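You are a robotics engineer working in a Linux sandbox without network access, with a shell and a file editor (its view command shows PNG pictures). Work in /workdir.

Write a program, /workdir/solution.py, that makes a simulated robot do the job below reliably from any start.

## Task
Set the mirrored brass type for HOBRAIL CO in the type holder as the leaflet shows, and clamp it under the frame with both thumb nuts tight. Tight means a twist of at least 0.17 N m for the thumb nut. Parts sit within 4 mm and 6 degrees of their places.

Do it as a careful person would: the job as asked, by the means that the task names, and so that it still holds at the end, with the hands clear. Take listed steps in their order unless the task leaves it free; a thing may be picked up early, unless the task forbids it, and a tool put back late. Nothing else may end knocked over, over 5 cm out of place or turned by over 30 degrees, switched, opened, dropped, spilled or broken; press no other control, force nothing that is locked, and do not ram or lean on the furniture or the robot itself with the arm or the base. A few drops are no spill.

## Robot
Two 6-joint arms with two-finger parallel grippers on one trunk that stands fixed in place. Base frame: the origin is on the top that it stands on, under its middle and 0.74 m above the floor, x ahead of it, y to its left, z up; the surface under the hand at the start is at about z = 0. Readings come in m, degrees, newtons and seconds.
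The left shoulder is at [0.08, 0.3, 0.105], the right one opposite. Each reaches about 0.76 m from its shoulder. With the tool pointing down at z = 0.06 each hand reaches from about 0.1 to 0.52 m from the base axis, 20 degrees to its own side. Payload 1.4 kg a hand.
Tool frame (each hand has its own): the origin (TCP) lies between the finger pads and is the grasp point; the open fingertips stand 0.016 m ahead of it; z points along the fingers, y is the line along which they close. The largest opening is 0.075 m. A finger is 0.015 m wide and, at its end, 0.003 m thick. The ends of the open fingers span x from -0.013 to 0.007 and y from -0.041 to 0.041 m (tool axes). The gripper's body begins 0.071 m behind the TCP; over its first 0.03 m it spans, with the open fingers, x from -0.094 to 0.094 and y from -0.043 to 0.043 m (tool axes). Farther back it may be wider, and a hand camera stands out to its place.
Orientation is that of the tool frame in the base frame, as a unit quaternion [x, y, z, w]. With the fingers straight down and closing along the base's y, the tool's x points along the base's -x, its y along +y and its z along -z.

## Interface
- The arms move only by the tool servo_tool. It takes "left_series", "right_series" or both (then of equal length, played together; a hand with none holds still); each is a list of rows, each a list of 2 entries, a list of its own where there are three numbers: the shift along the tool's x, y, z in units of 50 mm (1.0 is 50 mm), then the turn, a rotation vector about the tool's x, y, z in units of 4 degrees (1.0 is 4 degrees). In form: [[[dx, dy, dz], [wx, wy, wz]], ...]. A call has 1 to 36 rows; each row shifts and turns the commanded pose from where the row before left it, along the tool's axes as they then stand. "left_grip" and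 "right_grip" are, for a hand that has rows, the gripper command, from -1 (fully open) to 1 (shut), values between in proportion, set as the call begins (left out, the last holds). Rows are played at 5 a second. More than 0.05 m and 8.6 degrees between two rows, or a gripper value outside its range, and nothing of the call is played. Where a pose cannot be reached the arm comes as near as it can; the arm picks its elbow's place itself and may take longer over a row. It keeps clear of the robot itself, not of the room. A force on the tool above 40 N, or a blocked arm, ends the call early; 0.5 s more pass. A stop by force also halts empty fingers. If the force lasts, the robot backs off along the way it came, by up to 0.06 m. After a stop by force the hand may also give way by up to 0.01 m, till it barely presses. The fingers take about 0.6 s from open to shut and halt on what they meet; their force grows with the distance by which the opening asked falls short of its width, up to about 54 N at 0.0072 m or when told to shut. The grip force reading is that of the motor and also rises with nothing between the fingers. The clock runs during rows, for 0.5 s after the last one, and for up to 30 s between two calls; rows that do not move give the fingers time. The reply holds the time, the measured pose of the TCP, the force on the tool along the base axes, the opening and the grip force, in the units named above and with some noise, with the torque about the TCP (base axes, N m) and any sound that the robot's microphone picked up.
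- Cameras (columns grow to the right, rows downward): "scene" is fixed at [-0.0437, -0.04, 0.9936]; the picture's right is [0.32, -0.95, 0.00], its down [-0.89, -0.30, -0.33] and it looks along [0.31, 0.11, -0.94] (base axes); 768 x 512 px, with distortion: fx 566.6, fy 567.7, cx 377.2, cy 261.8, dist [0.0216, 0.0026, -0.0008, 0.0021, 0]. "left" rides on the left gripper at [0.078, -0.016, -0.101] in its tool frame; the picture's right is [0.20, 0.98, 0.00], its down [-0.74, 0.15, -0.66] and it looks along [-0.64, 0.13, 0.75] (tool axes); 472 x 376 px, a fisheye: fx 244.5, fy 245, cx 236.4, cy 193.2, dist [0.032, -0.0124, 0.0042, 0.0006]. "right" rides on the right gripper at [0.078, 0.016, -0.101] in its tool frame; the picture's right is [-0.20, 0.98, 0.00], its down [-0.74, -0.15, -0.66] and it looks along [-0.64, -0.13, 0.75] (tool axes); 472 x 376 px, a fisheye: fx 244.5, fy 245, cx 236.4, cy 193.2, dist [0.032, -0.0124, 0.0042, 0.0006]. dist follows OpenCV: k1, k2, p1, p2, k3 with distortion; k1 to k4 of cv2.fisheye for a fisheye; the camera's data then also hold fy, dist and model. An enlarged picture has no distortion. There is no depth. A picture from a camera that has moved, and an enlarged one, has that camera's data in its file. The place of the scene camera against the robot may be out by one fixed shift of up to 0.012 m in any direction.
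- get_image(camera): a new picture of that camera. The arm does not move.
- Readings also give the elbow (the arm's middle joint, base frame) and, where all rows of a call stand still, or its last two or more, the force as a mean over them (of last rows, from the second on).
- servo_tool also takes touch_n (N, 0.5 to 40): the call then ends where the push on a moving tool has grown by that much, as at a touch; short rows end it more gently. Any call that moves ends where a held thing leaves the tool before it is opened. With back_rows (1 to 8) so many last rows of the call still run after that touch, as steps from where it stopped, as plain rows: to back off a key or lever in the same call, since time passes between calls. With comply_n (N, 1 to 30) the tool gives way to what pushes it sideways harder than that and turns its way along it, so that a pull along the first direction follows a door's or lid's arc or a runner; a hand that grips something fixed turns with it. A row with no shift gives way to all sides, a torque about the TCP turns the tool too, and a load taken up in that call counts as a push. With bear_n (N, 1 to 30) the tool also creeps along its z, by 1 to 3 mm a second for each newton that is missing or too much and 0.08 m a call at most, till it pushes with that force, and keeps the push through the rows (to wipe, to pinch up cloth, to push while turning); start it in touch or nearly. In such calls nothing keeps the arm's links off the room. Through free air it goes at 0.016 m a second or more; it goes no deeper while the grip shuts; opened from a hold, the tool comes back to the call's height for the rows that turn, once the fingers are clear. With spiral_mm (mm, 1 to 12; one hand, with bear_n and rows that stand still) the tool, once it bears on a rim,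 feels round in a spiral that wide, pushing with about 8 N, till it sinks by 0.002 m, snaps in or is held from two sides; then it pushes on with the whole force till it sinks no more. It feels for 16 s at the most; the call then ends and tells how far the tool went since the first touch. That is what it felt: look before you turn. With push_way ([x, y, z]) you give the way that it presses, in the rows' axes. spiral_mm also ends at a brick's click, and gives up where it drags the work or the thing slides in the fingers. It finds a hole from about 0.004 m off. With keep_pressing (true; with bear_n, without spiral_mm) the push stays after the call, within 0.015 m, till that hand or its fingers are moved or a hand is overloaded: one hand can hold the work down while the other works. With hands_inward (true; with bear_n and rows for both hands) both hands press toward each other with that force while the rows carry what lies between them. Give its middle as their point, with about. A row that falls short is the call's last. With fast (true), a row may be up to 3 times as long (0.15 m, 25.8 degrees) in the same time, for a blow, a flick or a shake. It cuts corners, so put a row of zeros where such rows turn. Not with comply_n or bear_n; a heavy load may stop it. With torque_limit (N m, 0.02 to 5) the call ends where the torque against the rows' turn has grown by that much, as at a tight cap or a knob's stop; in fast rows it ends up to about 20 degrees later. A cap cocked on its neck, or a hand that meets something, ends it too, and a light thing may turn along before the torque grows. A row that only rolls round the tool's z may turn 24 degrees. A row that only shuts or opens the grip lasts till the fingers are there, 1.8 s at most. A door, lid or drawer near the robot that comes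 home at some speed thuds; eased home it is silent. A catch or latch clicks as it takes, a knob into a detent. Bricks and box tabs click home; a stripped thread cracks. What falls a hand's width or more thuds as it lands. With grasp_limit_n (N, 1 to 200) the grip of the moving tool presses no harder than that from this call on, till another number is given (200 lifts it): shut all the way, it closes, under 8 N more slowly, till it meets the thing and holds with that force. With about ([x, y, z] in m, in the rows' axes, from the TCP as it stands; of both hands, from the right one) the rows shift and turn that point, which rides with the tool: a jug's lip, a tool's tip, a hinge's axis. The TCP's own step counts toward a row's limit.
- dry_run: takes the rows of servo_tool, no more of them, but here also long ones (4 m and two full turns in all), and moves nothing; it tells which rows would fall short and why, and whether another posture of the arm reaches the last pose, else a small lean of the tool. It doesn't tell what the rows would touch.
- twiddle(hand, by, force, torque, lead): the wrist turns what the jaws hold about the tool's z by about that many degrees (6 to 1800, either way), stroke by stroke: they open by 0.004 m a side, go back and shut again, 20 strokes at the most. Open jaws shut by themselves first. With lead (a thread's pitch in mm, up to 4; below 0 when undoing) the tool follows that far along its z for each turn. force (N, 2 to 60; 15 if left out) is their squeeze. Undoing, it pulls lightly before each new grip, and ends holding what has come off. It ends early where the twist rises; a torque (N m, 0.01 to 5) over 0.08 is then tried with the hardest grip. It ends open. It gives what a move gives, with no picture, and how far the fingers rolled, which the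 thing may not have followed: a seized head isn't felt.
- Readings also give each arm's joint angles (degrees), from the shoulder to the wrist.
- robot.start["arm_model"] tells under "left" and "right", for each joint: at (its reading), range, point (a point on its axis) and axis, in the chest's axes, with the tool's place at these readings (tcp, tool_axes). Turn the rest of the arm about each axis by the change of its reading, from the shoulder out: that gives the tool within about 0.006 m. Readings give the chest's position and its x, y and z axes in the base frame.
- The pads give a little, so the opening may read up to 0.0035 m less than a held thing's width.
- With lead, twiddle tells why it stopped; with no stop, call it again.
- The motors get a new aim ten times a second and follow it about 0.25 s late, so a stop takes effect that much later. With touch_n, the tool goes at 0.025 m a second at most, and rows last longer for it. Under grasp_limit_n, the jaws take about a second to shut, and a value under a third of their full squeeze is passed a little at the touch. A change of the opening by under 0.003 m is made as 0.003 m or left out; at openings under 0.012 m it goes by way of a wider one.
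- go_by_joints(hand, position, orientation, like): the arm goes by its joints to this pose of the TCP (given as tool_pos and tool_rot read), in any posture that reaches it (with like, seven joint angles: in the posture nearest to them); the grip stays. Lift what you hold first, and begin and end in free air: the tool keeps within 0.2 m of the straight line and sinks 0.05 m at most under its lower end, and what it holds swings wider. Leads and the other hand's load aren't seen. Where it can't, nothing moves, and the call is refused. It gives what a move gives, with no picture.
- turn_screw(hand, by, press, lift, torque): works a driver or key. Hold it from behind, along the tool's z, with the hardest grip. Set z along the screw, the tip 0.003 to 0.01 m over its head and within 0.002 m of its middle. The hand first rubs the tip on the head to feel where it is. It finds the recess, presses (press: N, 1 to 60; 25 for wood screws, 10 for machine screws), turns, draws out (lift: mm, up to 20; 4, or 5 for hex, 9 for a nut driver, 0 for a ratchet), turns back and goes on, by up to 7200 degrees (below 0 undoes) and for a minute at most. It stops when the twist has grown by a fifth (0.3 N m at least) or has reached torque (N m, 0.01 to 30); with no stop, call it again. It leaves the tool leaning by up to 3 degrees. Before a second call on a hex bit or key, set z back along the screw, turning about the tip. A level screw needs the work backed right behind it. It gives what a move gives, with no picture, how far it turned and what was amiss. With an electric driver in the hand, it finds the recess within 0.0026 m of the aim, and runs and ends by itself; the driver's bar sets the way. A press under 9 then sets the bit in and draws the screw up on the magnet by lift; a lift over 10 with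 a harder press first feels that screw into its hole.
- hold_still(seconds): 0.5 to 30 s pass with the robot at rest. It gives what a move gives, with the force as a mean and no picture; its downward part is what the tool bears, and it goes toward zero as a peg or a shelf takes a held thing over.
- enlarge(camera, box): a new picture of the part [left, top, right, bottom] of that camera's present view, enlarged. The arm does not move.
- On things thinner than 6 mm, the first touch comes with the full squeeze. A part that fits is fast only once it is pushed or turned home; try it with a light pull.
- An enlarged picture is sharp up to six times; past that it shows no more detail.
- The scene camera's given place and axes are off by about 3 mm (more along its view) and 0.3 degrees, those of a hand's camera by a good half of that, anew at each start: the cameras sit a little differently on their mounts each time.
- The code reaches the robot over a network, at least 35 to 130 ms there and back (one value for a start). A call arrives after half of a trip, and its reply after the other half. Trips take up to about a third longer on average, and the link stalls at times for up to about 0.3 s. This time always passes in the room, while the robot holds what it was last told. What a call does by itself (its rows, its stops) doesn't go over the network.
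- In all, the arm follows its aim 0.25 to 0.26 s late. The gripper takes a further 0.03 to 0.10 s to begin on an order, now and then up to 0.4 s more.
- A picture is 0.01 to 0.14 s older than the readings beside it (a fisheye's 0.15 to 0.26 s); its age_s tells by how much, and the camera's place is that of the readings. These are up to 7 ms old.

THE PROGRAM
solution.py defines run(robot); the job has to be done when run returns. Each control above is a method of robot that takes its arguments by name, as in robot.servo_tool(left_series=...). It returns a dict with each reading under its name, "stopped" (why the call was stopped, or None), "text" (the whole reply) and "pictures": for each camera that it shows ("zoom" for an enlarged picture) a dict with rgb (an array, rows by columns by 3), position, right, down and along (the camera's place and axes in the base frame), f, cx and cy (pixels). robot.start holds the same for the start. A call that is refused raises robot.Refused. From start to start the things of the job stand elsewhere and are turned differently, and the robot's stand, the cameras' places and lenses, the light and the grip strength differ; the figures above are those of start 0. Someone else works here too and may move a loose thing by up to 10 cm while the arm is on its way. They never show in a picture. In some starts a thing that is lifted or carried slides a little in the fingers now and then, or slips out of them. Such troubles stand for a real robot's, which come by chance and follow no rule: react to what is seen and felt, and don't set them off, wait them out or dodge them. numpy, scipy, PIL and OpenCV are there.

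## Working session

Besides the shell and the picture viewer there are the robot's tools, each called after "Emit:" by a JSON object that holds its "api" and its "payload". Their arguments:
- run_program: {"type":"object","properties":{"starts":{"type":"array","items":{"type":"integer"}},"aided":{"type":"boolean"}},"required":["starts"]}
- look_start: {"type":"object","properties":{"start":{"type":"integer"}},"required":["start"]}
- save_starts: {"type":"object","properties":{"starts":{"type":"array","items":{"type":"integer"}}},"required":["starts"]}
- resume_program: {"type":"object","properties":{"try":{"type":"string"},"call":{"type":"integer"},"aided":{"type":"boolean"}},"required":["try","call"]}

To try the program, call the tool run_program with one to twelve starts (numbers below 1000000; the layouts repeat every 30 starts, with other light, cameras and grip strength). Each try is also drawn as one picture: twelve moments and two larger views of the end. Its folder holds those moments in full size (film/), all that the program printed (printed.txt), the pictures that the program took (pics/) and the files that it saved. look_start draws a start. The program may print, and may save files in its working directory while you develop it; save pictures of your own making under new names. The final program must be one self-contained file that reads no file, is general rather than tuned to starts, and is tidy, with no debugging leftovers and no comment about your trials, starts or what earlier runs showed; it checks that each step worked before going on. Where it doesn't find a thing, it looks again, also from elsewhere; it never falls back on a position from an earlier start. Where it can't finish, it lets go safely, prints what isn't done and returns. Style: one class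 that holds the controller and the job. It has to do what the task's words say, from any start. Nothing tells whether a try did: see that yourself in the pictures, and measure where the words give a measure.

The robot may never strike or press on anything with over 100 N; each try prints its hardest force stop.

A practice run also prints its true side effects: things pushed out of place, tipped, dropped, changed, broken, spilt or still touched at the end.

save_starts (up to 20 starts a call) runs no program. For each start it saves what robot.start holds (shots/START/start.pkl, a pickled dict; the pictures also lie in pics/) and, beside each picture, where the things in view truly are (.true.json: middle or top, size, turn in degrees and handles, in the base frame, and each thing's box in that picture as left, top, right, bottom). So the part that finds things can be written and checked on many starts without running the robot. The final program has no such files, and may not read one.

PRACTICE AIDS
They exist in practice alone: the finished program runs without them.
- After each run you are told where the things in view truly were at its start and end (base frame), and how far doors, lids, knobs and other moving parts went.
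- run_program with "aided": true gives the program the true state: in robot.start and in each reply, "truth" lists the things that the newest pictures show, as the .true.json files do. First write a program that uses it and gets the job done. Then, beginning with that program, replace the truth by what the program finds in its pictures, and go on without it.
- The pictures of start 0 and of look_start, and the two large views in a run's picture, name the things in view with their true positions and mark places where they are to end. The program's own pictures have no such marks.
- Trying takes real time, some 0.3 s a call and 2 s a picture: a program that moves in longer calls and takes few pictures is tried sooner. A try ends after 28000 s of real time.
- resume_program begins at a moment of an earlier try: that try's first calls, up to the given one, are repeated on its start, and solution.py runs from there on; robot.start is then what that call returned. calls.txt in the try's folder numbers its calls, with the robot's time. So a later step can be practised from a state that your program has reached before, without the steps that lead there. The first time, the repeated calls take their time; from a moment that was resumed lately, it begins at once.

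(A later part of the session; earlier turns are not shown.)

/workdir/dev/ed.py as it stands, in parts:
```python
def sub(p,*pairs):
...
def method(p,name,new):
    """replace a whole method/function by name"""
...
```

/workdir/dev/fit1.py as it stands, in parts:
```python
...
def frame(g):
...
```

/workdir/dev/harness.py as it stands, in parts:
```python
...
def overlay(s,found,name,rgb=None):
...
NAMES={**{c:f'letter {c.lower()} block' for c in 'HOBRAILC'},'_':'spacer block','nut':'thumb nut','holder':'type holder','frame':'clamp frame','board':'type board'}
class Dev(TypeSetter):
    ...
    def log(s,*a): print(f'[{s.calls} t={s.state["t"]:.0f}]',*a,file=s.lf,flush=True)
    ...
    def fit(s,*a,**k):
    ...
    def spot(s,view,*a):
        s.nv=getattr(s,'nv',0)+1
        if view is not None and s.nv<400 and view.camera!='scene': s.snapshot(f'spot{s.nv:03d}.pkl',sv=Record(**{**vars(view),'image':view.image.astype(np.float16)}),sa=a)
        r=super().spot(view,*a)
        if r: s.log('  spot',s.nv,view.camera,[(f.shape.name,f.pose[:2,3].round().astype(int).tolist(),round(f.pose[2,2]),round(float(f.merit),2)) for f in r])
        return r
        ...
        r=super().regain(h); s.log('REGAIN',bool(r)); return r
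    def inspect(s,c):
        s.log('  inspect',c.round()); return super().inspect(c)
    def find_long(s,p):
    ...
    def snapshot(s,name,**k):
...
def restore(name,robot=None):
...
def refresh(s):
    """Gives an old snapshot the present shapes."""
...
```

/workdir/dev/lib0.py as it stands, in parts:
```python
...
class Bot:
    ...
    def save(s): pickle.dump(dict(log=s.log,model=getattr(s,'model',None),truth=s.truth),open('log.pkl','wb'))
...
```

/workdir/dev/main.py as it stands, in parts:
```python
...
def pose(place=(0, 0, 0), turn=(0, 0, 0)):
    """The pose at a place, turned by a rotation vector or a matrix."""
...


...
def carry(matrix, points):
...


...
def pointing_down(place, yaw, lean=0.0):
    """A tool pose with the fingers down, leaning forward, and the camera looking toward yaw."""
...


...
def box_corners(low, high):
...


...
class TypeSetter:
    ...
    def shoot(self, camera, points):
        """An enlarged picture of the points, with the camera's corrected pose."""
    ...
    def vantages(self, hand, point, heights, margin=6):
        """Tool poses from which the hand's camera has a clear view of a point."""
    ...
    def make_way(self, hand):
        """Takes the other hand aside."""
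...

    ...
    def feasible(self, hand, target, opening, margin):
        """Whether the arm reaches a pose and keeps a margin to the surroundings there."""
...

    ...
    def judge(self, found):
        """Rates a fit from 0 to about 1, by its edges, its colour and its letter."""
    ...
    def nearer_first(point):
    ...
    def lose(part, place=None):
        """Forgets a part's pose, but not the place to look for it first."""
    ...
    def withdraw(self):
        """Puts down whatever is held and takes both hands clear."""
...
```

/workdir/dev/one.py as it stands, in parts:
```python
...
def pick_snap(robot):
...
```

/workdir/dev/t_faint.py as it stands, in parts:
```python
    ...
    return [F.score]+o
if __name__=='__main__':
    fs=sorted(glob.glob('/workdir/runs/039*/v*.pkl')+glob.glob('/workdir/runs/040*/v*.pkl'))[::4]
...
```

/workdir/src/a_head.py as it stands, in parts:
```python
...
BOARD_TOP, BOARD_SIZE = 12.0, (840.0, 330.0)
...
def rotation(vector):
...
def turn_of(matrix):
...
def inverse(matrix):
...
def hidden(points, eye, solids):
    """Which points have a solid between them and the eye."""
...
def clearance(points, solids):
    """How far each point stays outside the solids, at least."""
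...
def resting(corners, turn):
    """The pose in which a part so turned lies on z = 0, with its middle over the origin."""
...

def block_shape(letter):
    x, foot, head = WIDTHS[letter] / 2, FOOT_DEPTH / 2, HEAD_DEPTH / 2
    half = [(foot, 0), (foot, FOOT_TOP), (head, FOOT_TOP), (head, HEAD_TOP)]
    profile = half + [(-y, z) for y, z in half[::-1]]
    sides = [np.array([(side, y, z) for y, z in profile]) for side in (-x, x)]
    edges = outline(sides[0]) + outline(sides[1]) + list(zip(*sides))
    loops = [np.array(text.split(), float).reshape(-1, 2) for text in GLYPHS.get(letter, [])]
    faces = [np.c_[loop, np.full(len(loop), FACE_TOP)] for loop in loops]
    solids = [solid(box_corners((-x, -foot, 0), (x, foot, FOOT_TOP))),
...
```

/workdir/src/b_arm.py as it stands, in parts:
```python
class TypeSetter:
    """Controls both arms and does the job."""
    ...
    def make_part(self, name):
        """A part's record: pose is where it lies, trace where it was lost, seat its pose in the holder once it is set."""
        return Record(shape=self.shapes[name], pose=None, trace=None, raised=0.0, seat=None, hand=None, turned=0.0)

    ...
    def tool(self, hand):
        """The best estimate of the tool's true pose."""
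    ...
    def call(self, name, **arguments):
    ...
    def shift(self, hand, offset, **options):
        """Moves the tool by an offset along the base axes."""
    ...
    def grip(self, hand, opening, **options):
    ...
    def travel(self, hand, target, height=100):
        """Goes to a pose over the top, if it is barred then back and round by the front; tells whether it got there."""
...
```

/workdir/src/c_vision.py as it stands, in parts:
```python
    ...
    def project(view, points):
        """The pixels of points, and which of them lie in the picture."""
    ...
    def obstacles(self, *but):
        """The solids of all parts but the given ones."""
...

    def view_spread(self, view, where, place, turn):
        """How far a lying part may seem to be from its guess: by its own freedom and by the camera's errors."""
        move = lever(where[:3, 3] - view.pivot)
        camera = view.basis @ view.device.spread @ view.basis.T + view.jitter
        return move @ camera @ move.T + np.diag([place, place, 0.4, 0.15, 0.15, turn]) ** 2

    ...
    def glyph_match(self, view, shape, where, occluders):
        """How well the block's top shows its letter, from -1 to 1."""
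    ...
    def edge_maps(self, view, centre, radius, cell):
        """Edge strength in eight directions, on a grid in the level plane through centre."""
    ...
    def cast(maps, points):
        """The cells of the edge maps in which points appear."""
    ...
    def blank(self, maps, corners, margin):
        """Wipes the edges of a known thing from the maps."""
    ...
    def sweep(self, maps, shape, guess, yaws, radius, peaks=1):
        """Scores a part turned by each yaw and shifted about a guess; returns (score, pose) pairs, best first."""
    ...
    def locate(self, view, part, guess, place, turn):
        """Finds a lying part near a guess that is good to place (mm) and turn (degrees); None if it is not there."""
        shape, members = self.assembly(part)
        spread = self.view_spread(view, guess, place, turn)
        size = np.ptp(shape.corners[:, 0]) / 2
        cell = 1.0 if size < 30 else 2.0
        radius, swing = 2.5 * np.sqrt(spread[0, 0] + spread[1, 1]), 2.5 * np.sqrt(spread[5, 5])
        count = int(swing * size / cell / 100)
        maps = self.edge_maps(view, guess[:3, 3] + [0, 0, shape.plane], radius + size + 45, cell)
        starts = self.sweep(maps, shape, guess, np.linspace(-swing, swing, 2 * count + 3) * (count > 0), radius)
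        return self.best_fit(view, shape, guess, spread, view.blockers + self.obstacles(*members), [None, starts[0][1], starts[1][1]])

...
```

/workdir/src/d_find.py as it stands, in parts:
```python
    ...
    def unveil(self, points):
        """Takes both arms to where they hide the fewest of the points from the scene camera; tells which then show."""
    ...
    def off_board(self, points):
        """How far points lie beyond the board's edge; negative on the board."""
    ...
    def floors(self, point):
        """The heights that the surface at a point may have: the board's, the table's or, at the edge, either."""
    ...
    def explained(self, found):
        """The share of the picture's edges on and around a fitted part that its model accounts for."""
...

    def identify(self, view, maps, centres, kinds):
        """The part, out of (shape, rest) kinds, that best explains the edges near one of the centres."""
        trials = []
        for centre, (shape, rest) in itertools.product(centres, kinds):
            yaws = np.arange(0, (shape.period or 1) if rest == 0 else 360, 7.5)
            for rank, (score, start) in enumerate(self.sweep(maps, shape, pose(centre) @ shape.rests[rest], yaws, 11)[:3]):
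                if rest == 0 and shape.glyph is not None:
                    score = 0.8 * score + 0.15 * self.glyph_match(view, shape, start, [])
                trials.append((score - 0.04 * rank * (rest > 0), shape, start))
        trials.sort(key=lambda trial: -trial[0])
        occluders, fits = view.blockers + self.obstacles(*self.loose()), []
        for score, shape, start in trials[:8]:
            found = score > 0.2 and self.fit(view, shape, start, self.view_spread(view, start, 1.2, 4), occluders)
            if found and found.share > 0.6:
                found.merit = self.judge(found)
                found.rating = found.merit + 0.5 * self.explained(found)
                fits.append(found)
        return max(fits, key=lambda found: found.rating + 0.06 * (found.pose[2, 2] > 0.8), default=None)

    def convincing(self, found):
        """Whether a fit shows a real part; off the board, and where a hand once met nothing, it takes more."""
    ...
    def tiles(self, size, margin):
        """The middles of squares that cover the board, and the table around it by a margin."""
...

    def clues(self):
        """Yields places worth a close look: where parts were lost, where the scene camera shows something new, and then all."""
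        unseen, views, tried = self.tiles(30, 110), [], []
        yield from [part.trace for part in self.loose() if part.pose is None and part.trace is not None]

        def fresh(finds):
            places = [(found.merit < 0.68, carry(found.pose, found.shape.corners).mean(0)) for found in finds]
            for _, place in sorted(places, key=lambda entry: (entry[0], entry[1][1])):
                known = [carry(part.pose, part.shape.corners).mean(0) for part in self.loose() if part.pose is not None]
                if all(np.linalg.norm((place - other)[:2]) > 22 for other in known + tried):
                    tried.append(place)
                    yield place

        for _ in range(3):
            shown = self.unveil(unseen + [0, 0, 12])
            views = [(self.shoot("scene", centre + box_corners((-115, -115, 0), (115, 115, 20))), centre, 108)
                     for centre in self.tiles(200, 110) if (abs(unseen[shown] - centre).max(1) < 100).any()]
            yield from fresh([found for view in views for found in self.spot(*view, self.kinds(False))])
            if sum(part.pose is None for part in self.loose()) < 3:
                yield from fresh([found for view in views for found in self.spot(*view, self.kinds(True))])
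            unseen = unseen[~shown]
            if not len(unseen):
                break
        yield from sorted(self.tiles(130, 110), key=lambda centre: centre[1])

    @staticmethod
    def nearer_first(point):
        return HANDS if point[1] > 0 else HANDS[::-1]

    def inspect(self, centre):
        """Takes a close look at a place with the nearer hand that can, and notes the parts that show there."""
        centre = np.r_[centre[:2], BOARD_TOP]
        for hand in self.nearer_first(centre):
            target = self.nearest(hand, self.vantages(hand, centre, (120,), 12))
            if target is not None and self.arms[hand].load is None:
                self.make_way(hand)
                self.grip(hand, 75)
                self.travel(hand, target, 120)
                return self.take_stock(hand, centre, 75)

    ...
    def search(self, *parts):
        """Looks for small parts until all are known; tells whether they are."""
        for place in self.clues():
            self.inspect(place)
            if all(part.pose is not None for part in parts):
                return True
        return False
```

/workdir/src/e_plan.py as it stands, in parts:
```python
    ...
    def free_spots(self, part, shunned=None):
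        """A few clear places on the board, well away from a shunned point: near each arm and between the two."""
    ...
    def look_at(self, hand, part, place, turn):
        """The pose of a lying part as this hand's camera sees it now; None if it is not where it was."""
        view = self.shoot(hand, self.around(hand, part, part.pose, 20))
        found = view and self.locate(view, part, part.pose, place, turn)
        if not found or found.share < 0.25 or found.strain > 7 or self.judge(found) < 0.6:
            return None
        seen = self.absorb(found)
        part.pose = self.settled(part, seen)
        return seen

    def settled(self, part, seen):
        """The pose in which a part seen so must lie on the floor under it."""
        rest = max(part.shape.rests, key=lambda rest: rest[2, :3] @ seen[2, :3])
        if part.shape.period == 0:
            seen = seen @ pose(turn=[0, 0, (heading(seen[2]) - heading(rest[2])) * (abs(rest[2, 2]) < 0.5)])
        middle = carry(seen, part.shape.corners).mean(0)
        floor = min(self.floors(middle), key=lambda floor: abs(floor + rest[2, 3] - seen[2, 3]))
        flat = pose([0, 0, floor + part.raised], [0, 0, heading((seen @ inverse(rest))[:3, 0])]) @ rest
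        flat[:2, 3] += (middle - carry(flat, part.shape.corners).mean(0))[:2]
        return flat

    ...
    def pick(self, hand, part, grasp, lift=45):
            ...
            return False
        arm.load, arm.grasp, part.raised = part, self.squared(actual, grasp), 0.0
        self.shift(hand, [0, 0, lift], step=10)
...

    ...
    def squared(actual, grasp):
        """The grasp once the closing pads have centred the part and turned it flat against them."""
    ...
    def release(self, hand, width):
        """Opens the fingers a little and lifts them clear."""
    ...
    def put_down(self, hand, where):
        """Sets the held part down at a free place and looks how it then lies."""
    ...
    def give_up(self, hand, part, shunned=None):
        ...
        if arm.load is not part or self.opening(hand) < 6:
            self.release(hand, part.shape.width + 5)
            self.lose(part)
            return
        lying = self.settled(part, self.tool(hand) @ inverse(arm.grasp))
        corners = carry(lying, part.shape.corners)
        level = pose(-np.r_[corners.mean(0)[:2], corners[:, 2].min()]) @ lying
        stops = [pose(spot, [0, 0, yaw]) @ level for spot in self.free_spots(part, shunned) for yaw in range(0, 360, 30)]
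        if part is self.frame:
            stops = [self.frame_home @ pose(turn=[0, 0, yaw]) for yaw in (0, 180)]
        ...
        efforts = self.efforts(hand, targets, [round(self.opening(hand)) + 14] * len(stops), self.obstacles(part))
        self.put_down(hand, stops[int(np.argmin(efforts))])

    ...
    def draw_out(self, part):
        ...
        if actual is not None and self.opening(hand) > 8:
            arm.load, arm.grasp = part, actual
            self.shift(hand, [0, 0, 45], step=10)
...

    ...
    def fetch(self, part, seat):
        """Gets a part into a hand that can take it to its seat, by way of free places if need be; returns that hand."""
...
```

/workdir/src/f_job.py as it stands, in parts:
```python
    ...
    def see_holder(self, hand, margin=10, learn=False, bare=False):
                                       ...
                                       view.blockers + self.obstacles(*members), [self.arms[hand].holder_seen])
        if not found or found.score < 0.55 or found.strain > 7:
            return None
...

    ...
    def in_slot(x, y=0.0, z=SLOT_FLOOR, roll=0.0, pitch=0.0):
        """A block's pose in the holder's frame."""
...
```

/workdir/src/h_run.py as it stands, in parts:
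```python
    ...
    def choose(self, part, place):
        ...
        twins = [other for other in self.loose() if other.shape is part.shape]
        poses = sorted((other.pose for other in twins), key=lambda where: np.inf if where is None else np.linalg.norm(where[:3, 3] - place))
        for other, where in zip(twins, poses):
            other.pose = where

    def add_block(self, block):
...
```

```bash
cd /workdir && python3 - <<'E'
import sys; sys.path.insert(0,'dev')
from ed import *
sub('src/f_job.py',("found.score < 0.55 or found.strain > 7","found.score < 0.42 or found.strain > 7"))
sub('src/e_plan.py',("self.judge(found) < 0.6:","self.judge(found) < (0.56 if part.shape.small else 0.45):"),
("""            self.release(hand, part.shape.width + 5)
            self.lose(part)
""","""            self.lose(part, self.tool(hand)[:3, 3])
            self.release(hand, part.shape.width + 5)
"""))
E
dev/build.sh; ls runs/040_start18/snap* runs/039_start13/snap* | tr '\n' ' ' | sed 's/runs\///g'; cat > dev/drop.py <<'E'
import sys,glob; sys.path.insert(0,'/workdir/dev')
from one import *
def drop(s,b,point,rng):
    h=s.fetch(b,s.in_slot(0,0,16) if b.shape.name!='nut' else pose([0,0,36]))
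    if h is None: return False
    for yaw in rng.permutation(np.arange(0,360,30)):
        t=pointing_down([*point[:2],100],yaw)
        if s.feasible(h,t,30,6) and s.feasible(h,pose([-30,0,0])@t,30,6): break
    s.travel(h,pose([rng.uniform(0,12),0,0])@t)
    s.shift(h,[-25,rng.normal(0,8),0],step=25,**{h+'_grip':-0.3})
    s.arms[h].load=None; s.lose(b,s.tool(h)[:3,3]); s.log('DROP',b.shape.name,point.round()); return True
def run(robot):
    s=pick_snap(robot); rng=np.random.default_rng(int(robot.start['t']))
    loose=s.loose(); rng.shuffle(loose)
    spots=[(s.frame,x) for x in (-105,-55,0,55,105)]+[(s.holder,x) for x in (-95,-20,40,95)]
    for b,(p,x) in zip(loose,spots):
        drop(s,b,carry(p.pose,[x,rng.uniform(-12,12),0]),rng)
    n=0
    for p in (s.frame,s.holder):
        for x in (-90,0,90):
            for k in range(2):
                c=carry(p.pose,[x,0,0]); c[2]=12
                for h in s.nearer_first(c):
                    V=list(s.vantages(h,c,(120,),12))
                    if V:
                        s.make_way(h); s.grip(h,75); s.travel(h,V[rng.integers(len(V))],120)
                        v=s.shoot(h,c+box_corners((-85,-85,0),(85,85,25))); n+=1
                        s.snapshot(f'perch{n:02d}.pkl',sv=Record(**{**vars(v),'image':v.image.astype(np.float16)}),sa=(c,75,None)); break
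    s.withdraw(); s.call('get_image',camera='scene')
    for t in s.truth:
        if 'block' in t['name'] or 'nut' in t['name']: print(t['name'],t['centre'],t['tilt'])
E
python3 - <<'E'
import glob
f=sorted(glob.glob('/workdir/runs/040_start18/snap*.pkl'),key=lambda x:int(x.split('snap')[1][:-4]))[4]
g=sorted(glob.glob('/workdir/runs/039_start13/snap*.pkl'),key=lambda x:int(x.split('snap')[1][:-4]))[4]
open('/workdir/dev/snaps.txt','w').write(f[14:]+'\n'+g[14:]+'\n'); print(f,g)
E
cp dev/drop.py solution.py
```

```text
039_start13/snap159.pkl 039_start13/snap194.pkl 039_start13/snap235.pkl 039_start13/snap284.pkl 039_start13/snap345.pkl 039_start13/snap380.pkl 039_start13/snap423.pkl 039_start13/snap472.pkl 039_start13/snap509.pkl 039_start13/snap555.pkl 039_start13/snap602.pkl 039_start13/snap638.pkl 039_start13/snap765.pkl 040_start18/snap141.pkl 040_start18/snap176.pkl 040_start18/snap214.pkl 040_start18/snap253.pkl 040_start18/snap292.pkl 040_start18/snap328.pkl 040_start18/snap363.pkl 040_start18/snap396.pkl 040_start18/snap437.pkl 040_start18/snap501.pkl 040_start18/snap610.pkl 040_start18/snap721.pkl 040_start18/snap99.pkl /workdir/runs/040_start18/snap253.pkl /workdir/runs/039_start13/snap345.pkl
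```

Emit:
{"api": "resume_program", "payload": {"try": "040_start18", "call": 253, "aided": true}}

```text
start 18: the program ran to its end; ended at 745 s after 190 calls; force stops 0; side effects: none; picture: runs/041_start18/film.png
truly, at the start (base frame, m): type holder middle [0.236, 0.117, 0.03], turned 90.0 degrees; letter h block middle [0.325, -0.237, 0.024], turned -13.0 degrees; letter o block middle [0.316, 0.438, 0.024], turned 35.0 degrees; letter b block middle [0.465, -0.207, 0.024], turned 84.0 degrees; letter r block middle [0.366, 0.399, 0.024], turned 83.0 degrees; letter a block middle [0.22, 0.333, 0.024], turned -79.0 degrees; letter i block middle [0.316, -0.124, 0.024], turned -169.0 degrees; letter l block middle [0.33, 0.189, 0.024], turned 38.0 degrees; spacer block middle [0.29, 0.335, 0.024], turned -90.0 degrees; letter c block middle [0.191, -0.168, 0.024], turned 178.0 degrees; letter o block middle [0.477, 0.218, 0.024], turned 8.0 degrees; clamp frame middle [0.38, 0.09, 0.024], turned -90.0 degrees; thumb nut middle [0.406, 0.246, 0.02], turned -80.0 degrees; thumb nut middle [0.436, 0.093, 0.02], turned -27.0 degrees; type board middle [0.345, 0.09, 0.01], turned -90.0 degrees; blue t-shirt middle [0.282, -0.519, 0.032], its own corners (two of the hem, then the upper outer ends) [[0.361, -0.515, 0.001], [0.289, -0.523, 0.001], [0.233, -0.421, 0.001], [0.337, -0.596, 0.001]], the middle of its top edge [0.198, -0.497, 0.005], 20% lying open
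truly, at the end (base frame, m): type holder middle [0.236, 0.117, 0.03], turned 90.0 degrees; letter h block middle [0.236, 0.039, 0.036], turned 90.0 degrees; letter o block middle [0.378, 0.034, 0.034], turned 180.0 degrees; letter b block middle [0.236, 0.077, 0.036], turned -90.0 degrees; letter r block middle [0.236, 0.099, 0.036], turned -90.0 degrees; letter a block middle [0.379, 0.089, 0.034], turned 0.0 degrees; letter i block middle [0.408, -0.08, 0.018], turned 125.0 degrees; letter l block middle [0.302, 0.162, 0.019], turned -175.0 degrees; spacer block middle [0.371, 0.191, 0.04], turned 57.0 degrees; letter c block middle [0.302, 0.026, 0.022], turned -32.0 degrees; letter o block middle [0.236, 0.058, 0.036], turned -90.0 degrees; clamp frame middle [0.379, 0.09, 0.024], turned -90.0 degrees; thumb nut middle [0.381, 0.147, 0.031], turned 103.0 degrees; thumb nut middle [0.236, 0.096, 0.056], turned 90.0 degrees; blue t-shirt middle [0.282, -0.519, 0.032], its own corners (two of the hem, then the upper outer ends) [[0.361, -0.515, 0.001], [0.289, -0.523, 0.001], [0.233, -0.421, 0.001], [0.337, -0.596, 0.001]], the middle of its top edge [0.198, -0.497, 0.005], 20% lying open
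letter h block [0.236, 0.039, 0.036] 0
letter o block [0.378, 0.034, 0.034] 48
letter b block [0.236, 0.077, 0.036] 0
letter r block [0.236, 0.099, 0.036] 0
letter a block [0.379, 0.089, 0.034] 47
letter i block [0.408, -0.08, 0.018] 90
letter l block [0.302, 0.162, 0.019] 90
spacer block [0.371, 0.191, 0.04] 0
letter c block [0.302, 0.026, 0.022] 90
letter o block [0.236, 0.058, 0.036] 0
thumb nut [0.381, 0.147, 0.031] 33
thumb nut [0.236, 0.096, 0.056] 0
```

Emit:
{"api": "resume_program", "payload": {"try": "039_start13", "call": 345, "aided": true}}

```text
start 13: the program ran to its end; ended at 899 s after 190 calls; force stops 0; side effects: none; picture: runs/042_start13/film.png
truly, at the start (base frame, m): type holder middle [0.211, 0.075, 0.03], turned 87.0 degrees; letter h block middle [0.225, -0.282, 0.024], turned 112.0 degrees; letter o block middle [0.306, 0.472, 0.024], turned 30.0 degrees; letter b block middle [0.44, -0.177, 0.024], turned 109.0 degrees; letter r block middle [0.371, 0.394, 0.024], turned -117.0 degrees; letter a block middle [0.29, 0.28, 0.024], turned -90.0 degrees; letter i block middle [0.473, -0.039, 0.024], turned -118.0 degrees; letter l block middle [0.472, 0.024, 0.024], turned 160.0 degrees; spacer block middle [0.288, 0.314, 0.024], turned 98.0 degrees; letter c block middle [0.243, -0.218, 0.024], turned -50.0 degrees; letter o block middle [0.468, 0.278, 0.024], turned 12.0 degrees; clamp frame middle [0.38, 0.09, 0.024], turned -90.0 degrees; thumb nut middle [0.434, 0.227, 0.02], turned 14.0 degrees; thumb nut middle [0.464, 0.073, 0.02], turned -83.0 degrees; type board middle [0.345, 0.09, 0.01], turned -90.0 degrees; blue t-shirt middle [0.282, -0.519, 0.032], its own corners (two of the hem, then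 the upper outer ends) [[0.361, -0.515, 0.001], [0.289, -0.523, 0.001], [0.233, -0.421, 0.001], [0.337, -0.596, 0.001]], the middle of its top edge [0.198, -0.497, 0.005], 20% lying open
truly, at the end (base frame, m): type holder middle [0.211, 0.075, 0.03], turned 87.0 degrees; letter h block middle [0.207, -0.003, 0.036], turned -93.0 degrees; letter o block middle [0.166, 0.135, 0.01], turned 2.0 degrees; letter b block middle [0.209, 0.034, 0.036], turned -93.0 degrees; letter r block middle [0.21, 0.055, 0.036], turned -92.0 degrees; letter a block middle [0.265, -0.04, 0.023], turned 42.0 degrees; letter i block middle [0.387, -0.022, 0.04], turned -31.0 degrees; letter l block middle [0.286, 0.062, 0.023], turned -46.0 degrees; spacer block middle [0.38, 0.095, 0.034], turned -106.0 degrees; letter c block middle [0.401, 0.142, 0.04], turned -61.0 degrees; letter o block middle [0.208, 0.016, 0.036], turned -93.0 degrees; clamp frame middle [0.38, 0.09, 0.024], turned -90.0 degrees; thumb nut middle [0.38, 0.201, 0.036], turned 42.0 degrees; thumb nut middle [0.363, 0.041, 0.036], turned 97.0 degrees; blue t-shirt middle [0.282, -0.519, 0.032], its own corners (two of the hem, then the upper outer ends) [[0.361, -0.515, 0.001], [0.289, -0.523, 0.001], [0.233, -0.421, 0.001], [0.337, -0.596, 0.001]], the middle of its top edge [0.198, -0.497, 0.005], 20% lying open
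letter h block [0.207, -0.003, 0.036] 0
letter o block [0.166, 0.135, 0.01] 90
letter b block [0.209, 0.034, 0.036] 0
letter r block [0.21, 0.055, 0.036] 0
letter a block [0.265, -0.04, 0.023] 90
letter i block [0.387, -0.022, 0.04] 0
letter l block [0.286, 0.062, 0.023] 96
spacer block [0.38, 0.095, 0.034] 45
letter c block [0.401, 0.142, 0.04] 0
letter o block [0.208, 0.016, 0.036] 0
thumb nut [0.38, 0.201, 0.036] 0
thumb nut [0.363, 0.041, 0.036] 0
```

```bash
cd /workdir && python3 - <<'E'
import sys; sys.path.insert(0,'/workdir/dev')
from harness import *
ims=[]
for f in ('041_start18/perch03','041_start18/perch05','042_start13/perch03'):
    v=pickle.load(open(f'/workdir/runs/{f}.pkl','rb'))['sv']; im=(np.exp(v.image.astype(np.float32))-25).clip(0,255).astype(np.uint8); print(im.shape); ims.append(cv2.resize(im,(440,440)))
Image.fromarray(np.hstack(ims)).save('/workdir/dev/t.png')
E
```

```text
(472, 472, 3)
(472, 472, 3)
(472, 472, 3)
```

View /workdir/dev/t.png

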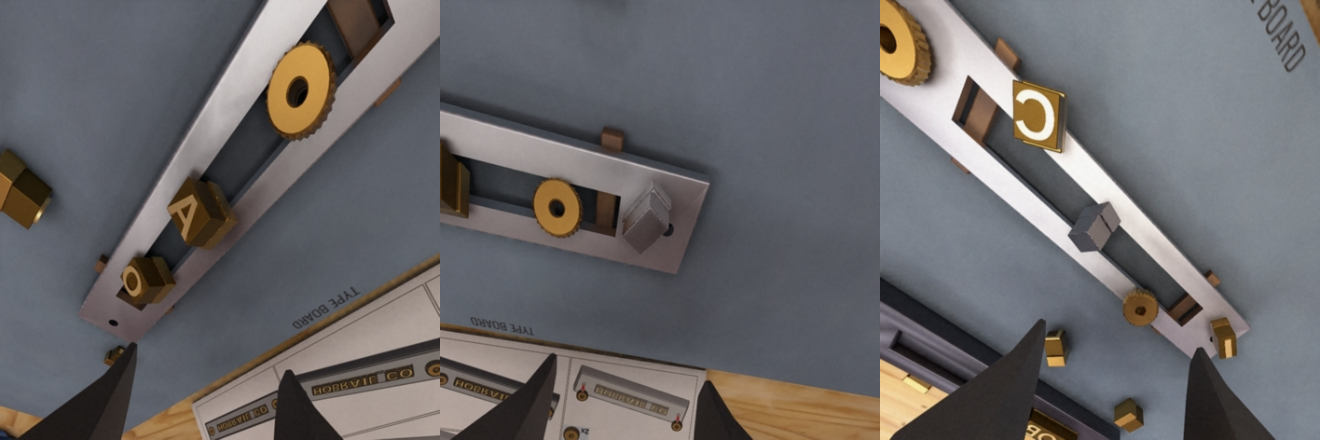

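```bash
cd /workdir && python3 - <<'E'
import sys; sys.path.insert(0,'dev')
from ed import *
sub('src/a_head.py',("def block_shape(","""def tumbles(shape):
    \"\"\"Poses of a part, with its middle at the origin, for all the ways in which it may lean.\"\"\"
    poses = []
    for tilt in range(0, 181, 18):
        count = max(1, round(shape.period / 18 * np.sin(np.radians(tilt))))
        turns = [rotation([tilt, 0, 0]) @ rotation([0, 0, shape.period * i / count]) for i in range(count)]
        poses += [pose(turn=turn) @ pose(-shape.corners.mean(0)) for turn in turns]
    return poses


def block_shape("""))
sub('src/b_arm.py',("raised=0.0, seat=None","raised=0.0, askew=False, seat=None"))
sub('src/c_vision.py',("def view_spread(self, view, where, place, turn):","def view_spread(self, view, where, place, turn, askew=False):"),
("np.diag([place, place, 0.4, 0.15, 0.15, turn]) ** 2","np.diag([place, place, 0.4, 0.15, 0.15, turn] + askew * np.array([1, 1, 4, 6, 6, 2])) ** 2"),
("spread = self.view_spread(view, guess, place, turn)","spread = self.view_spread(view, guess, place, turn, part.askew)"))
method('src/d_find.py','identify','''
    def identify(self, view, maps, centres, kinds, askew):
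        """The part, out of (shape, way of lying) kinds, that best explains the edges near one of the centres."""
        trials = []
        for centre, (shape, rest) in itertools.product(centres, kinds):
            upright = rest[2, 2] > 0.99
            yaws = np.arange(0, (shape.period or 1) if upright else 360, 12 if askew else 7.5)
            for rank, (score, start) in enumerate(self.sweep(maps, shape, pose(centre) @ rest, yaws, 11)[:3]):
                if upright and shape.glyph is not None:
                    score = 0.8 * score + 0.15 * self.glyph_match(view, shape, start, [])
                trials.append((score - 0.04 * rank * (not upright), shape, start))
        trials.sort(key=lambda trial: -trial[0])
        fixed, fits = self.obstacles(*self.loose()), []
        for score, shape, start in trials[:24 if askew else 8]:
            found = score > 0.2 and self.fit(view, shape, start, self.view_spread(view, start, 1.2, 4, askew), view.blockers + fixed)
            if found and found.share > 0.6 and clearance(carry(found.pose, shape.corners).mean(0)[None], fixed)[0] > 1:
                found.merit = self.judge(found)
                found.rating = found.merit + 0.5 * self.explained(found)
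                fits.append(found)
        return max(fits, key=lambda found: found.rating + 0.06 * (found.pose[2, 2] > 0.8), default=None)
''')
method('src/d_find.py','spot','''
    def footings(self, eye, point, askew):
        """Where a part seen toward a point would be: its place on the floor, or its middle on whatever the sight meets."""
        ray = (point - eye) / (point[2] - eye[2])
        if askew:
            middles = eye + np.outer(np.arange(70, 8, -1) - eye[2], ray)
            room = np.minimum(clearance(middles, self.obstacles(*self.loose())), middles[:, 2] - BOARD_TOP * (self.off_board(middles) < 0))
            return [middles[np.argmax(room < 9.5)]]
        middles = [(eye + ray * (floor + 15 - eye[2]), floor) for floor in (BOARD_TOP, 0.0)]
        return [np.r_[middle[:2], floor] for middle, floor in middles if floor in self.floors(middle)]

    def spot(self, view, centre, radius, manner):
        """The small parts, not yet known, that a picture shows lying in a manner within a square around centre."""
        kinds, askew = self.kinds(manner), manner == "askew"
        if view is None or not kinds:
            return []
        maps = self.edge_maps(view, np.r_[centre[:2], BOARD_TOP + 22], radius + 45, 1.0)
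        fixtures = [carry(where, part.shape.corners) for part in (self.holder, self.frame) if (where := self.whereabouts(part)) is not None]
        for corners in view.hulls[:3] + ([] if askew else fixtures + self.rests):
            self.blank(maps, corners, 2.5)
        sums = np.array([cv2.blur(layer, (24, 24)) for layer in maps.layers])
        busy = np.minimum(sums[:4], sums[4:]).max(0)
        columns, rows = np.meshgrid(*[np.arange(len(busy))] * 2)
        ground = maps.origin + np.dstack([columns, rows, 0 * rows])
        busy[busy < maximum_filter(busy, 9)] = 0
        busy[(abs(ground - centre)[..., :2] > radius).any(-1) | (carry(inverse(self.board), ground)[..., 1] < -BOARD_SIZE[1] / 2)] = 0

        def strike(shape, where, reach):
            column, row = self.cast(maps, carry(where, shape.corners).mean(0))
            busy[np.hypot(rows - row, columns - column) < reach] = 0

        for part in self.loose():
            if part.pose is not None:
                strike(part.shape, part.pose, 20)
        finds = []
        for _ in range(14):
            peak = np.unravel_index(busy.argmax(), busy.shape)
            if busy[peak] < 0.035:
                break
            centres = [place for place in self.footings(maps.eye, ground[peak], askew)
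                       if not hidden(place[None] + [0, 0, 15], maps.eye, view.blockers)[0]]
            found = self.identify(view, maps, centres, kinds, askew)
            busy[np.hypot(rows - peak[0], columns - peak[1]) < 15] = 0
            if found and self.convincing(found):
                finds.append(found)
                strike(found.shape, found.pose, 24)
        return finds
''')
method('src/d_find.py','kinds','''
    def kinds(self, manner):
        """The (shape, way of lying) pairs to look for: all loose parts upright, missing ones flat, lost ones askew."""
        parts = [part for part in self.loose() if manner == "upright" or part.pose is None and (manner == "flat" or part.trace is not None)]
        ways = {"upright": lambda shape: shape.rests[:1], "askew": tumbles,
                "flat": lambda shape: shape.rests[:len(shape.rests) - 2 * (shape.period == 180)]}[manner]
        return [(shape, way) for shape in {part.shape.name: part.shape for part in parts}.values() for way in ways(shape)]
''')
method('src/d_find.py','clues','''
    def clues(self):
        """Yields places worth a close look, each with whether a part may lie askew there."""
        unseen, tried = self.tiles(30, 110), []
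        traces = [part.trace for part in self.loose() if part.pose is None and part.trace is not None]
        perches = [carry(part.pose, [x, 0, 0]) for part in (self.frame, self.holder) for x in (-90, 0, 90)
                   if traces and part.seat is None and part.pose is not None]

        def fresh(views, manner):
            finds = [found for view in views for found in self.spot(*view, manner)]
            places = [(found.merit < 0.68, carry(found.pose, found.shape.corners).mean(0)) for found in finds]
            for _, place in sorted(places, key=lambda entry: (entry[0], entry[1][1])):
                known = [carry(part.pose, part.shape.corners).mean(0) for part in self.loose() if part.pose is not None]
                if all(np.linalg.norm((place - other)[:2]) > 22 for other in known + tried):
                    tried.append(place)
                    yield place, False

        yield from [(trace, False) for trace in traces]
        for attempt in range(3):
            shown = self.unveil(unseen + [0, 0, 12])
            views = [(self.shoot("scene", centre + box_corners((-115, -115, 0), (115, 115, 20))), centre, 108)
                     for centre in self.tiles(200, 110) if (abs(unseen[shown] - centre).max(1) < 100).any()]
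            yield from fresh(views, "upright")
            if sum(part.pose is None for part in self.loose()) < 3:
                yield from fresh(views, "flat")
            if attempt == 0:
                yield from [(place, True) for place in traces + sorted(perches, key=lambda place: np.linalg.norm(place - traces[0]))]
            unseen = unseen[~shown]
            if not len(unseen):
                break
        yield from [(centre, True) for centre in sorted(self.tiles(130, 110), key=lambda centre: centre[1])]
''')
method('src/d_find.py','take_stock','''
    def take_stock(self, hand, centre, radius, askew=False):
        """Gives the places of the new parts that this hand's camera shows around centre to parts of their kinds."""
        view = self.shoot(hand, centre + box_corners((-radius - 10, -radius - 10, 0), (radius + 10, radius + 10, 25)))
        for manner in ("upright", "flat", "askew")[:2 + askew]:
            for found in sorted(self.spot(view, centre, radius, manner), key=lambda found: -found.rating):
                twins = sorted((part for part in self.loose() if part.shape is found.shape), key=lambda part: part.pose is not None)
                if twins[0].pose is None or (len(twins) == 1 and manner == "upright" and found.merit > 0.85):
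                    twins[0].askew = manner == "askew"
                    twins[0].pose = self.settled(twins[0], found.pose)
''')
sub('src/d_find.py',("def inspect(self, centre):","def inspect(self, centre, askew):"),("self.take_stock(hand, centre, 75)","self.take_stock(hand, centre, 75, askew)"),
("""        for place in self.clues():
            self.inspect(place)
""","""        for place, askew in self.clues():
            self.inspect(place, askew)
"""))
sub('src/e_plan.py',("""        rest = max(part.shape.rests""","""        if part.askew:
            return seen
        rest = max(part.shape.rests"""),
("arm.load, arm.grasp, part.raised = part, self.squared(actual, grasp), 0.0","arm.load, arm.grasp, part.raised, part.askew = part, self.squared(actual, grasp), 0.0, False"),
("arm.load, arm.grasp = part, actual","arm.load, arm.grasp, part.askew = part, actual, False"),
("""        lying = self.settled(part, self.tool(hand) @ inverse(arm.grasp))
        corners = carry(lying, part.shape.corners)
        level = pose(-np.r_[corners.mean(0)[:2], corners[:, 2].min()]) @ lying
        stops = [pose(spot, [0, 0, yaw]) @ level for spot in self.free_spots(part, shunned) for yaw in range(0, 360, 30)]
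""","""        held = self.tool(hand) @ inverse(arm.grasp)
        ways = [resting(part.shape.corners, turn_of(where)) for where in (self.settled(part, held), held)]
        stops = [pose(spot, [0, 0, yaw]) @ way for way in ways for spot in self.free_spots(part, shunned) for yaw in range(0, 360, 30)]
"""),
("""        self.put_down(hand, stops[int(np.argmin(efforts))])""","""        self.put_down(hand, stops[int(np.argmin(efforts + 9 * (np.arange(len(stops)) >= len(stops) / 2) * part.shape.small))])"""))
sub('src/h_run.py',("""        poses = sorted((other.pose for other in twins), key=lambda where: np.inf if where is None else np.linalg.norm(where[:3, 3] - place))
        for other, where in zip(twins, poses):
            other.pose = where
""","""        ranked = sorted(twins, key=lambda other: np.inf if other.pose is None else np.linalg.norm(other.pose[:3, 3] - place))
        for other, whereabouts in zip(twins, [(other.pose, other.trace, other.askew) for other in ranked]):
            other.pose, other.trace, other.askew = whereabouts
"""))
sub('dev/harness.py',("def inspect(s,c):\n        s.log('  inspect',c.round()); return super().inspect(c)","def inspect(s,c,a):\n        s.log('  inspect',c.round(),a); return super().inspect(c,a)"),
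("round(float(f.merit),2)) for f in r])","round(float(f.rating),2)) for f in r],a[-1])"))
E
dev/build.sh; cat > dev/t_perch.py <<'E'
import sys,glob; sys.path.insert(0,'/workdir/dev')
from harness import *
import multiprocessing as mp
def job(f):
    s=refresh(restore(f)); v=s.sv; v.image=v.image.astype(np.float32); centre,radius,_=s.sa; out=[]
    T=[t for t in s.truth if ('block' in t['name'] or 'nut' in t['name'])]
    H=[t for t in s.truth if 'frame' in t['name']] or None
    off=np.r_[s.frame.pose[:2,3]-np.array(H[0]['centre'][:2])*1000,0] if H else np.zeros(3)
    loose=s.loose()
    for name in sorted({p.shape.name for p in loose}):
        mine=[np.array(t['centre'])*1000+off for t in T if t['name']==NAMES[name]]; tl=[t['tilt'] for t in T if t['name']==NAMES[name]]
        vis=[abs(c-centre)[:2].max()<70 and not(name=='O' and abs(c[2]-36)<1.5) and s.project(v,c)[1] and not hidden(c[None],v.pose[:3,3],v.blockers)[0] for c in mine]
        if not any(vis) and name not in '_L': continue
        # all other parts are known
        for p in loose:
            c=[np.array(t['centre'])*1000+off for t in T if t['name']==NAMES[p.shape.name] and not(p.shape.name=='O' and abs(t['centre'][2]-.036)<.0015)]
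            k=[q for q in loose if q.shape is p.shape].index(p) if 0 else sum(1 for q in loose[:[id(x) for x in loose].index(id(p))] if q.shape is p.shape)
            p.pose=None if p.shape.name==name else pose(c[k]-p.shape.corners.mean(0)) if k<len(c) else pose([0,-900,0]); p.trace=centre
        R=[]
        def ident(*a):
            r=TypeSetter.identify(s,*a)
            if r:
                m=carry(r.pose,r.shape.corners).mean(0); d=[np.linalg.norm(m-c) for c in mine]+[999]; i=int(np.argmin(d))
                R.append((d[i],float(r.rating),float(r.merit),np.degrees(np.arccos(r.pose[2,2])),tl[i] if i<len(tl) else None,(m-mine[i]).round() if i<len(tl) else None,r))
            return r
        s.identify=ident; t=time.time(); TypeSetter.spot(s,v,centre,radius,'askew')
        good=sorted([r for r in R if r[0]<14],key=lambda r:-r[1]); bad=sorted([r for r in R if r[0]>=14],key=lambda r:-r[1])
        g=' '.join(f'{r[1]:.2f}/{r[2]:.2f} tilt {r[3]:.0f}({r[4]}) {r[5]}' for r in good[:sum(vis)]) or ('MISS' if any(vis) else '-')
        out.append(f"{f[17:-4]} {name} {g} | bad {'%.2f/%.2f'%bad[0][1:3] if bad else ''} {time.time()-t:.0f}s")
        for tag,r in (('g',good[:1]),('b',bad[:1])):
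            if r: overlay(s,r[0][6],f'/tmp/p_{f[23:25]}_{f[-6:-4]}{name}{tag}')
    return out
if __name__=='__main__':
    with mp.Pool(2) as p:
        for o in p.map(job,sorted(glob.glob('/workdir/runs/04[12]*/perch*.pkl'))[::int(sys.argv[1])],1):
            for l in o: print(l.replace('_start','').replace('perch',''))
E
export OMP_NUM_THREADS=1; time python3 dev/t_perch.py 2
```

```text
18/01 L - | bad 0.85/0.63 3s
18/01 O 1.35/0.95 tilt 47(48) [-4.  2.  2.] | bad 0.33/0.03 2s
18/01 _ - | bad 1.03/0.69 2s
18/03 A 1.27/0.87 tilt 45(47) [-3. -1. -0.] | bad 0.39/0.12 4s
18/03 L - | bad 0.74/0.48 1s
18/03 O 1.25/0.89 tilt 46(48) [-4. -1.  2.] | bad 0.53/0.38 2s
18/03 _ - | bad 0.99/0.68 1s
18/03 nut 1.33/1.00 tilt 33(33) [-2.  1.  4.] | bad 0.93/0.66 1s
18/05 L - | bad 1.05/0.81 6s
18/05 _ 1.17/0.86 tilt 7(0) [-1.  1. -3.] | bad 1.12/0.81 4s
18/05 nut 1.36/1.04 tilt 23(33) [-3.  2.  3.] | bad 1.14/0.99 2s
18/07 C 1.37/0.97 tilt 90(90) [10. -2. -2.] | bad 1.05/0.86 9s
18/07 L - | bad 1.07/0.84 8s
18/07 _ - | bad 1.06/0.73 7s
18/09 L 1.29/0.90 tilt 90(90) [ 3.  4. -2.] | bad 1.12/0.97 3s
18/09 _ - | bad 0.98/0.78 2s
18/09 nut MISS | bad 1.05/0.91 1s
18/11 L 1.15/0.82 tilt 91(90) [ 2. -1. -2.] | bad 0.53/0.26 6s
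18/11 _ - | bad 1.11/0.81 2s
13/01 I 1.29/0.96 tilt 2(0) [ 3.  4. -1.] | bad 1.17/0.86 3s
13/01 L - | bad 1.05/0.73 4s
13/01 _ - | bad 1.16/0.82 3s
13/01 nut 1.14/0.85 tilt 1(0) [-0.  2.  5.] | bad 0.91/0.73 2s
13/03 C 1.33/0.91 tilt 1(0) [0. 3. 3.] | bad 1.04/0.73 4s
13/03 L - | bad 0.96/0.70 3s
13/03 _ 1.36/0.93 tilt 45(45) [-0.  2. -3.] | bad 1.15/0.84 2s
13/03 nut 1.17/0.83 tilt 7(0) [ 3.  5. 11.] | bad 0.98/0.74 1s
13/05 C 1.09/0.76 tilt 13(0) [ 8. -4. -3.] | bad 0.72/0.47 5s
13/05 L - | bad 1.03/0.70 3s
13/05 _ - | bad 1.08/0.79 2s
13/05 nut 1.13/0.84 tilt 2(0) [-2.  3.  4.] | bad 0.88/0.58 1s
13/07 A 1.10/0.79 tilt 103(90) [ 8.  4. -9.] | bad 1.04/0.87 8s
13/07 L - | bad 1.12/0.82 6s
13/07 _ - | bad 1.04/0.64 4s
13/09 L - | bad 1.05/0.74 12s
13/09 O 1.21/0.87 tilt 94(90) [ 3.  0. -0.] | bad 1.05/0.77 8s
13/09 _ - | bad 1.11/0.81 7s
13/11 L - | bad 0.57/0.23 4s
13/11 O 1.08/0.75 tilt 91(90) [ 4.  1. -3.] | bad 0.91/0.60 6s
13/11 _ - | bad 1.22/0.82 3s
real	1m25.711s
user	2m40.132s
sys	0m0.592s
```

```bash
cd /workdir && ls && ls dev src && wc -l src/*.py dev/main.py && cat dev/build.sh && cat dev/snaps.txt && cat dev/drop.py
```

```text
dev
pics
runs
shots
solution.py
src
start0
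dev:
__pycache__
a.png
b.png
ba.py
ba2.py
ba3.py
bench.py
blocks.pkl
build.sh
drop.py
ed.py
err2_11.pkl
err2_3.pkl
err2_4.pkl
err_11.pkl
err_3.pkl
err_4.pkl
fit1.py
fit2.py
fit3.py
fit4.py
fit5.py
fit6.py
fit7.py
fit8.py
fit_11.pkl
fit_3.pkl
fit_4.pkl
full.py
geo0.py
harness.py
issues.sh
last_good.py
lib0.py
main.py
o.png
one.py
s.png
sheet.py
sheet0.png
sheet1.png
show.sh
snaps.txt
sp.pkl
spot_009_start0.png
spot_009_start14.png
src_bak1
src_bak2
src_bak3
src_rough
sum.sh
t.png
t_col.py
t_e.py
t_faint.py
t_k.py
t_nut.py
t_one.py
t_p.py
t_p2.py
t_perch.py
t_r.py
t_sp.py
t_sp2.py
t_spot.py
t_tiles.py
v1.py
vis.py

src:
a_head.py
b_arm.py
c_vision.py
d_find.py
e_plan.py
f_job.py
g_nuts.py
h_run.py
   358 src/a_head.py
   195 src/b_arm.py
   281 src/c_vision.py
   354 src/d_find.py
   355 src/e_plan.py
   184 src/f_job.py
    95 src/g_nuts.py
   141 src/h_run.py
  1963 dev/main.py
  3926 total
#!/bin/bash
cd /workdir; cat src/[a-z]_*.py > dev/main.py
040_start18/snap253.pkl
039_start13/snap345.pkl
import sys,glob; sys.path.insert(0,'/workdir/dev')
from one import *
def drop(s,b,point,rng):
    h=s.fetch(b,s.in_slot(0,0,16) if b.shape.name!='nut' else pose([0,0,36]))
    if h is None: return False
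    for yaw in rng.permutation(np.arange(0,360,30)):
        t=pointing_down([*point[:2],100],yaw)
        if s.feasible(h,t,30,6) and s.feasible(h,pose([-30,0,0])@t,30,6): break
    s.travel(h,pose([rng.uniform(0,12),0,0])@t)
    s.shift(h,[-25,rng.normal(0,8),0],step=25,**{h+'_grip':-0.3})
    s.arms[h].load=None; s.lose(b,s.tool(h)[:3,3]); s.log('DROP',b.shape.name,point.round()); return True
def run(robot):
    s=pick_snap(robot); rng=np.random.default_rng(int(robot.start['t']))
    loose=s.loose(); rng.shuffle(loose)
    spots=[(s.frame,x) for x in (-105,-55,0,55,105)]+[(s.holder,x) for x in (-95,-20,40,95)]
    for b,(p,x) in zip(loose,spots):
        drop(s,b,carry(p.pose,[x,rng.uniform(-12,12),0]),rng)
    n=0
    for p in (s.frame,s.holder):
        for x in (-90,0,90):
            for k in range(2):
                c=carry(p.pose,[x,0,0]); c[2]=12
                for h in s.nearer_first(c):
                    V=list(s.vantages(h,c,(120,),12))
                    if V:
                        s.make_way(h); s.grip(h,75); s.travel(h,V[rng.integers(len(V))],120)
                        v=s.shoot(h,c+box_corners((-85,-85,0),(85,85,25))); n+=1
                        s.snapshot(f'perch{n:02d}.pkl',sv=Record(**{**vars(v),'image':v.image.astype(np.float16)}),sa=(c,75,None)); break
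    s.withdraw(); s.call('get_image',camera='scene')
    for t in s.truth:
        if 'block' in t['name'] or 'nut' in t['name']: print(t['name'],t['centre'],t['tilt'])
```

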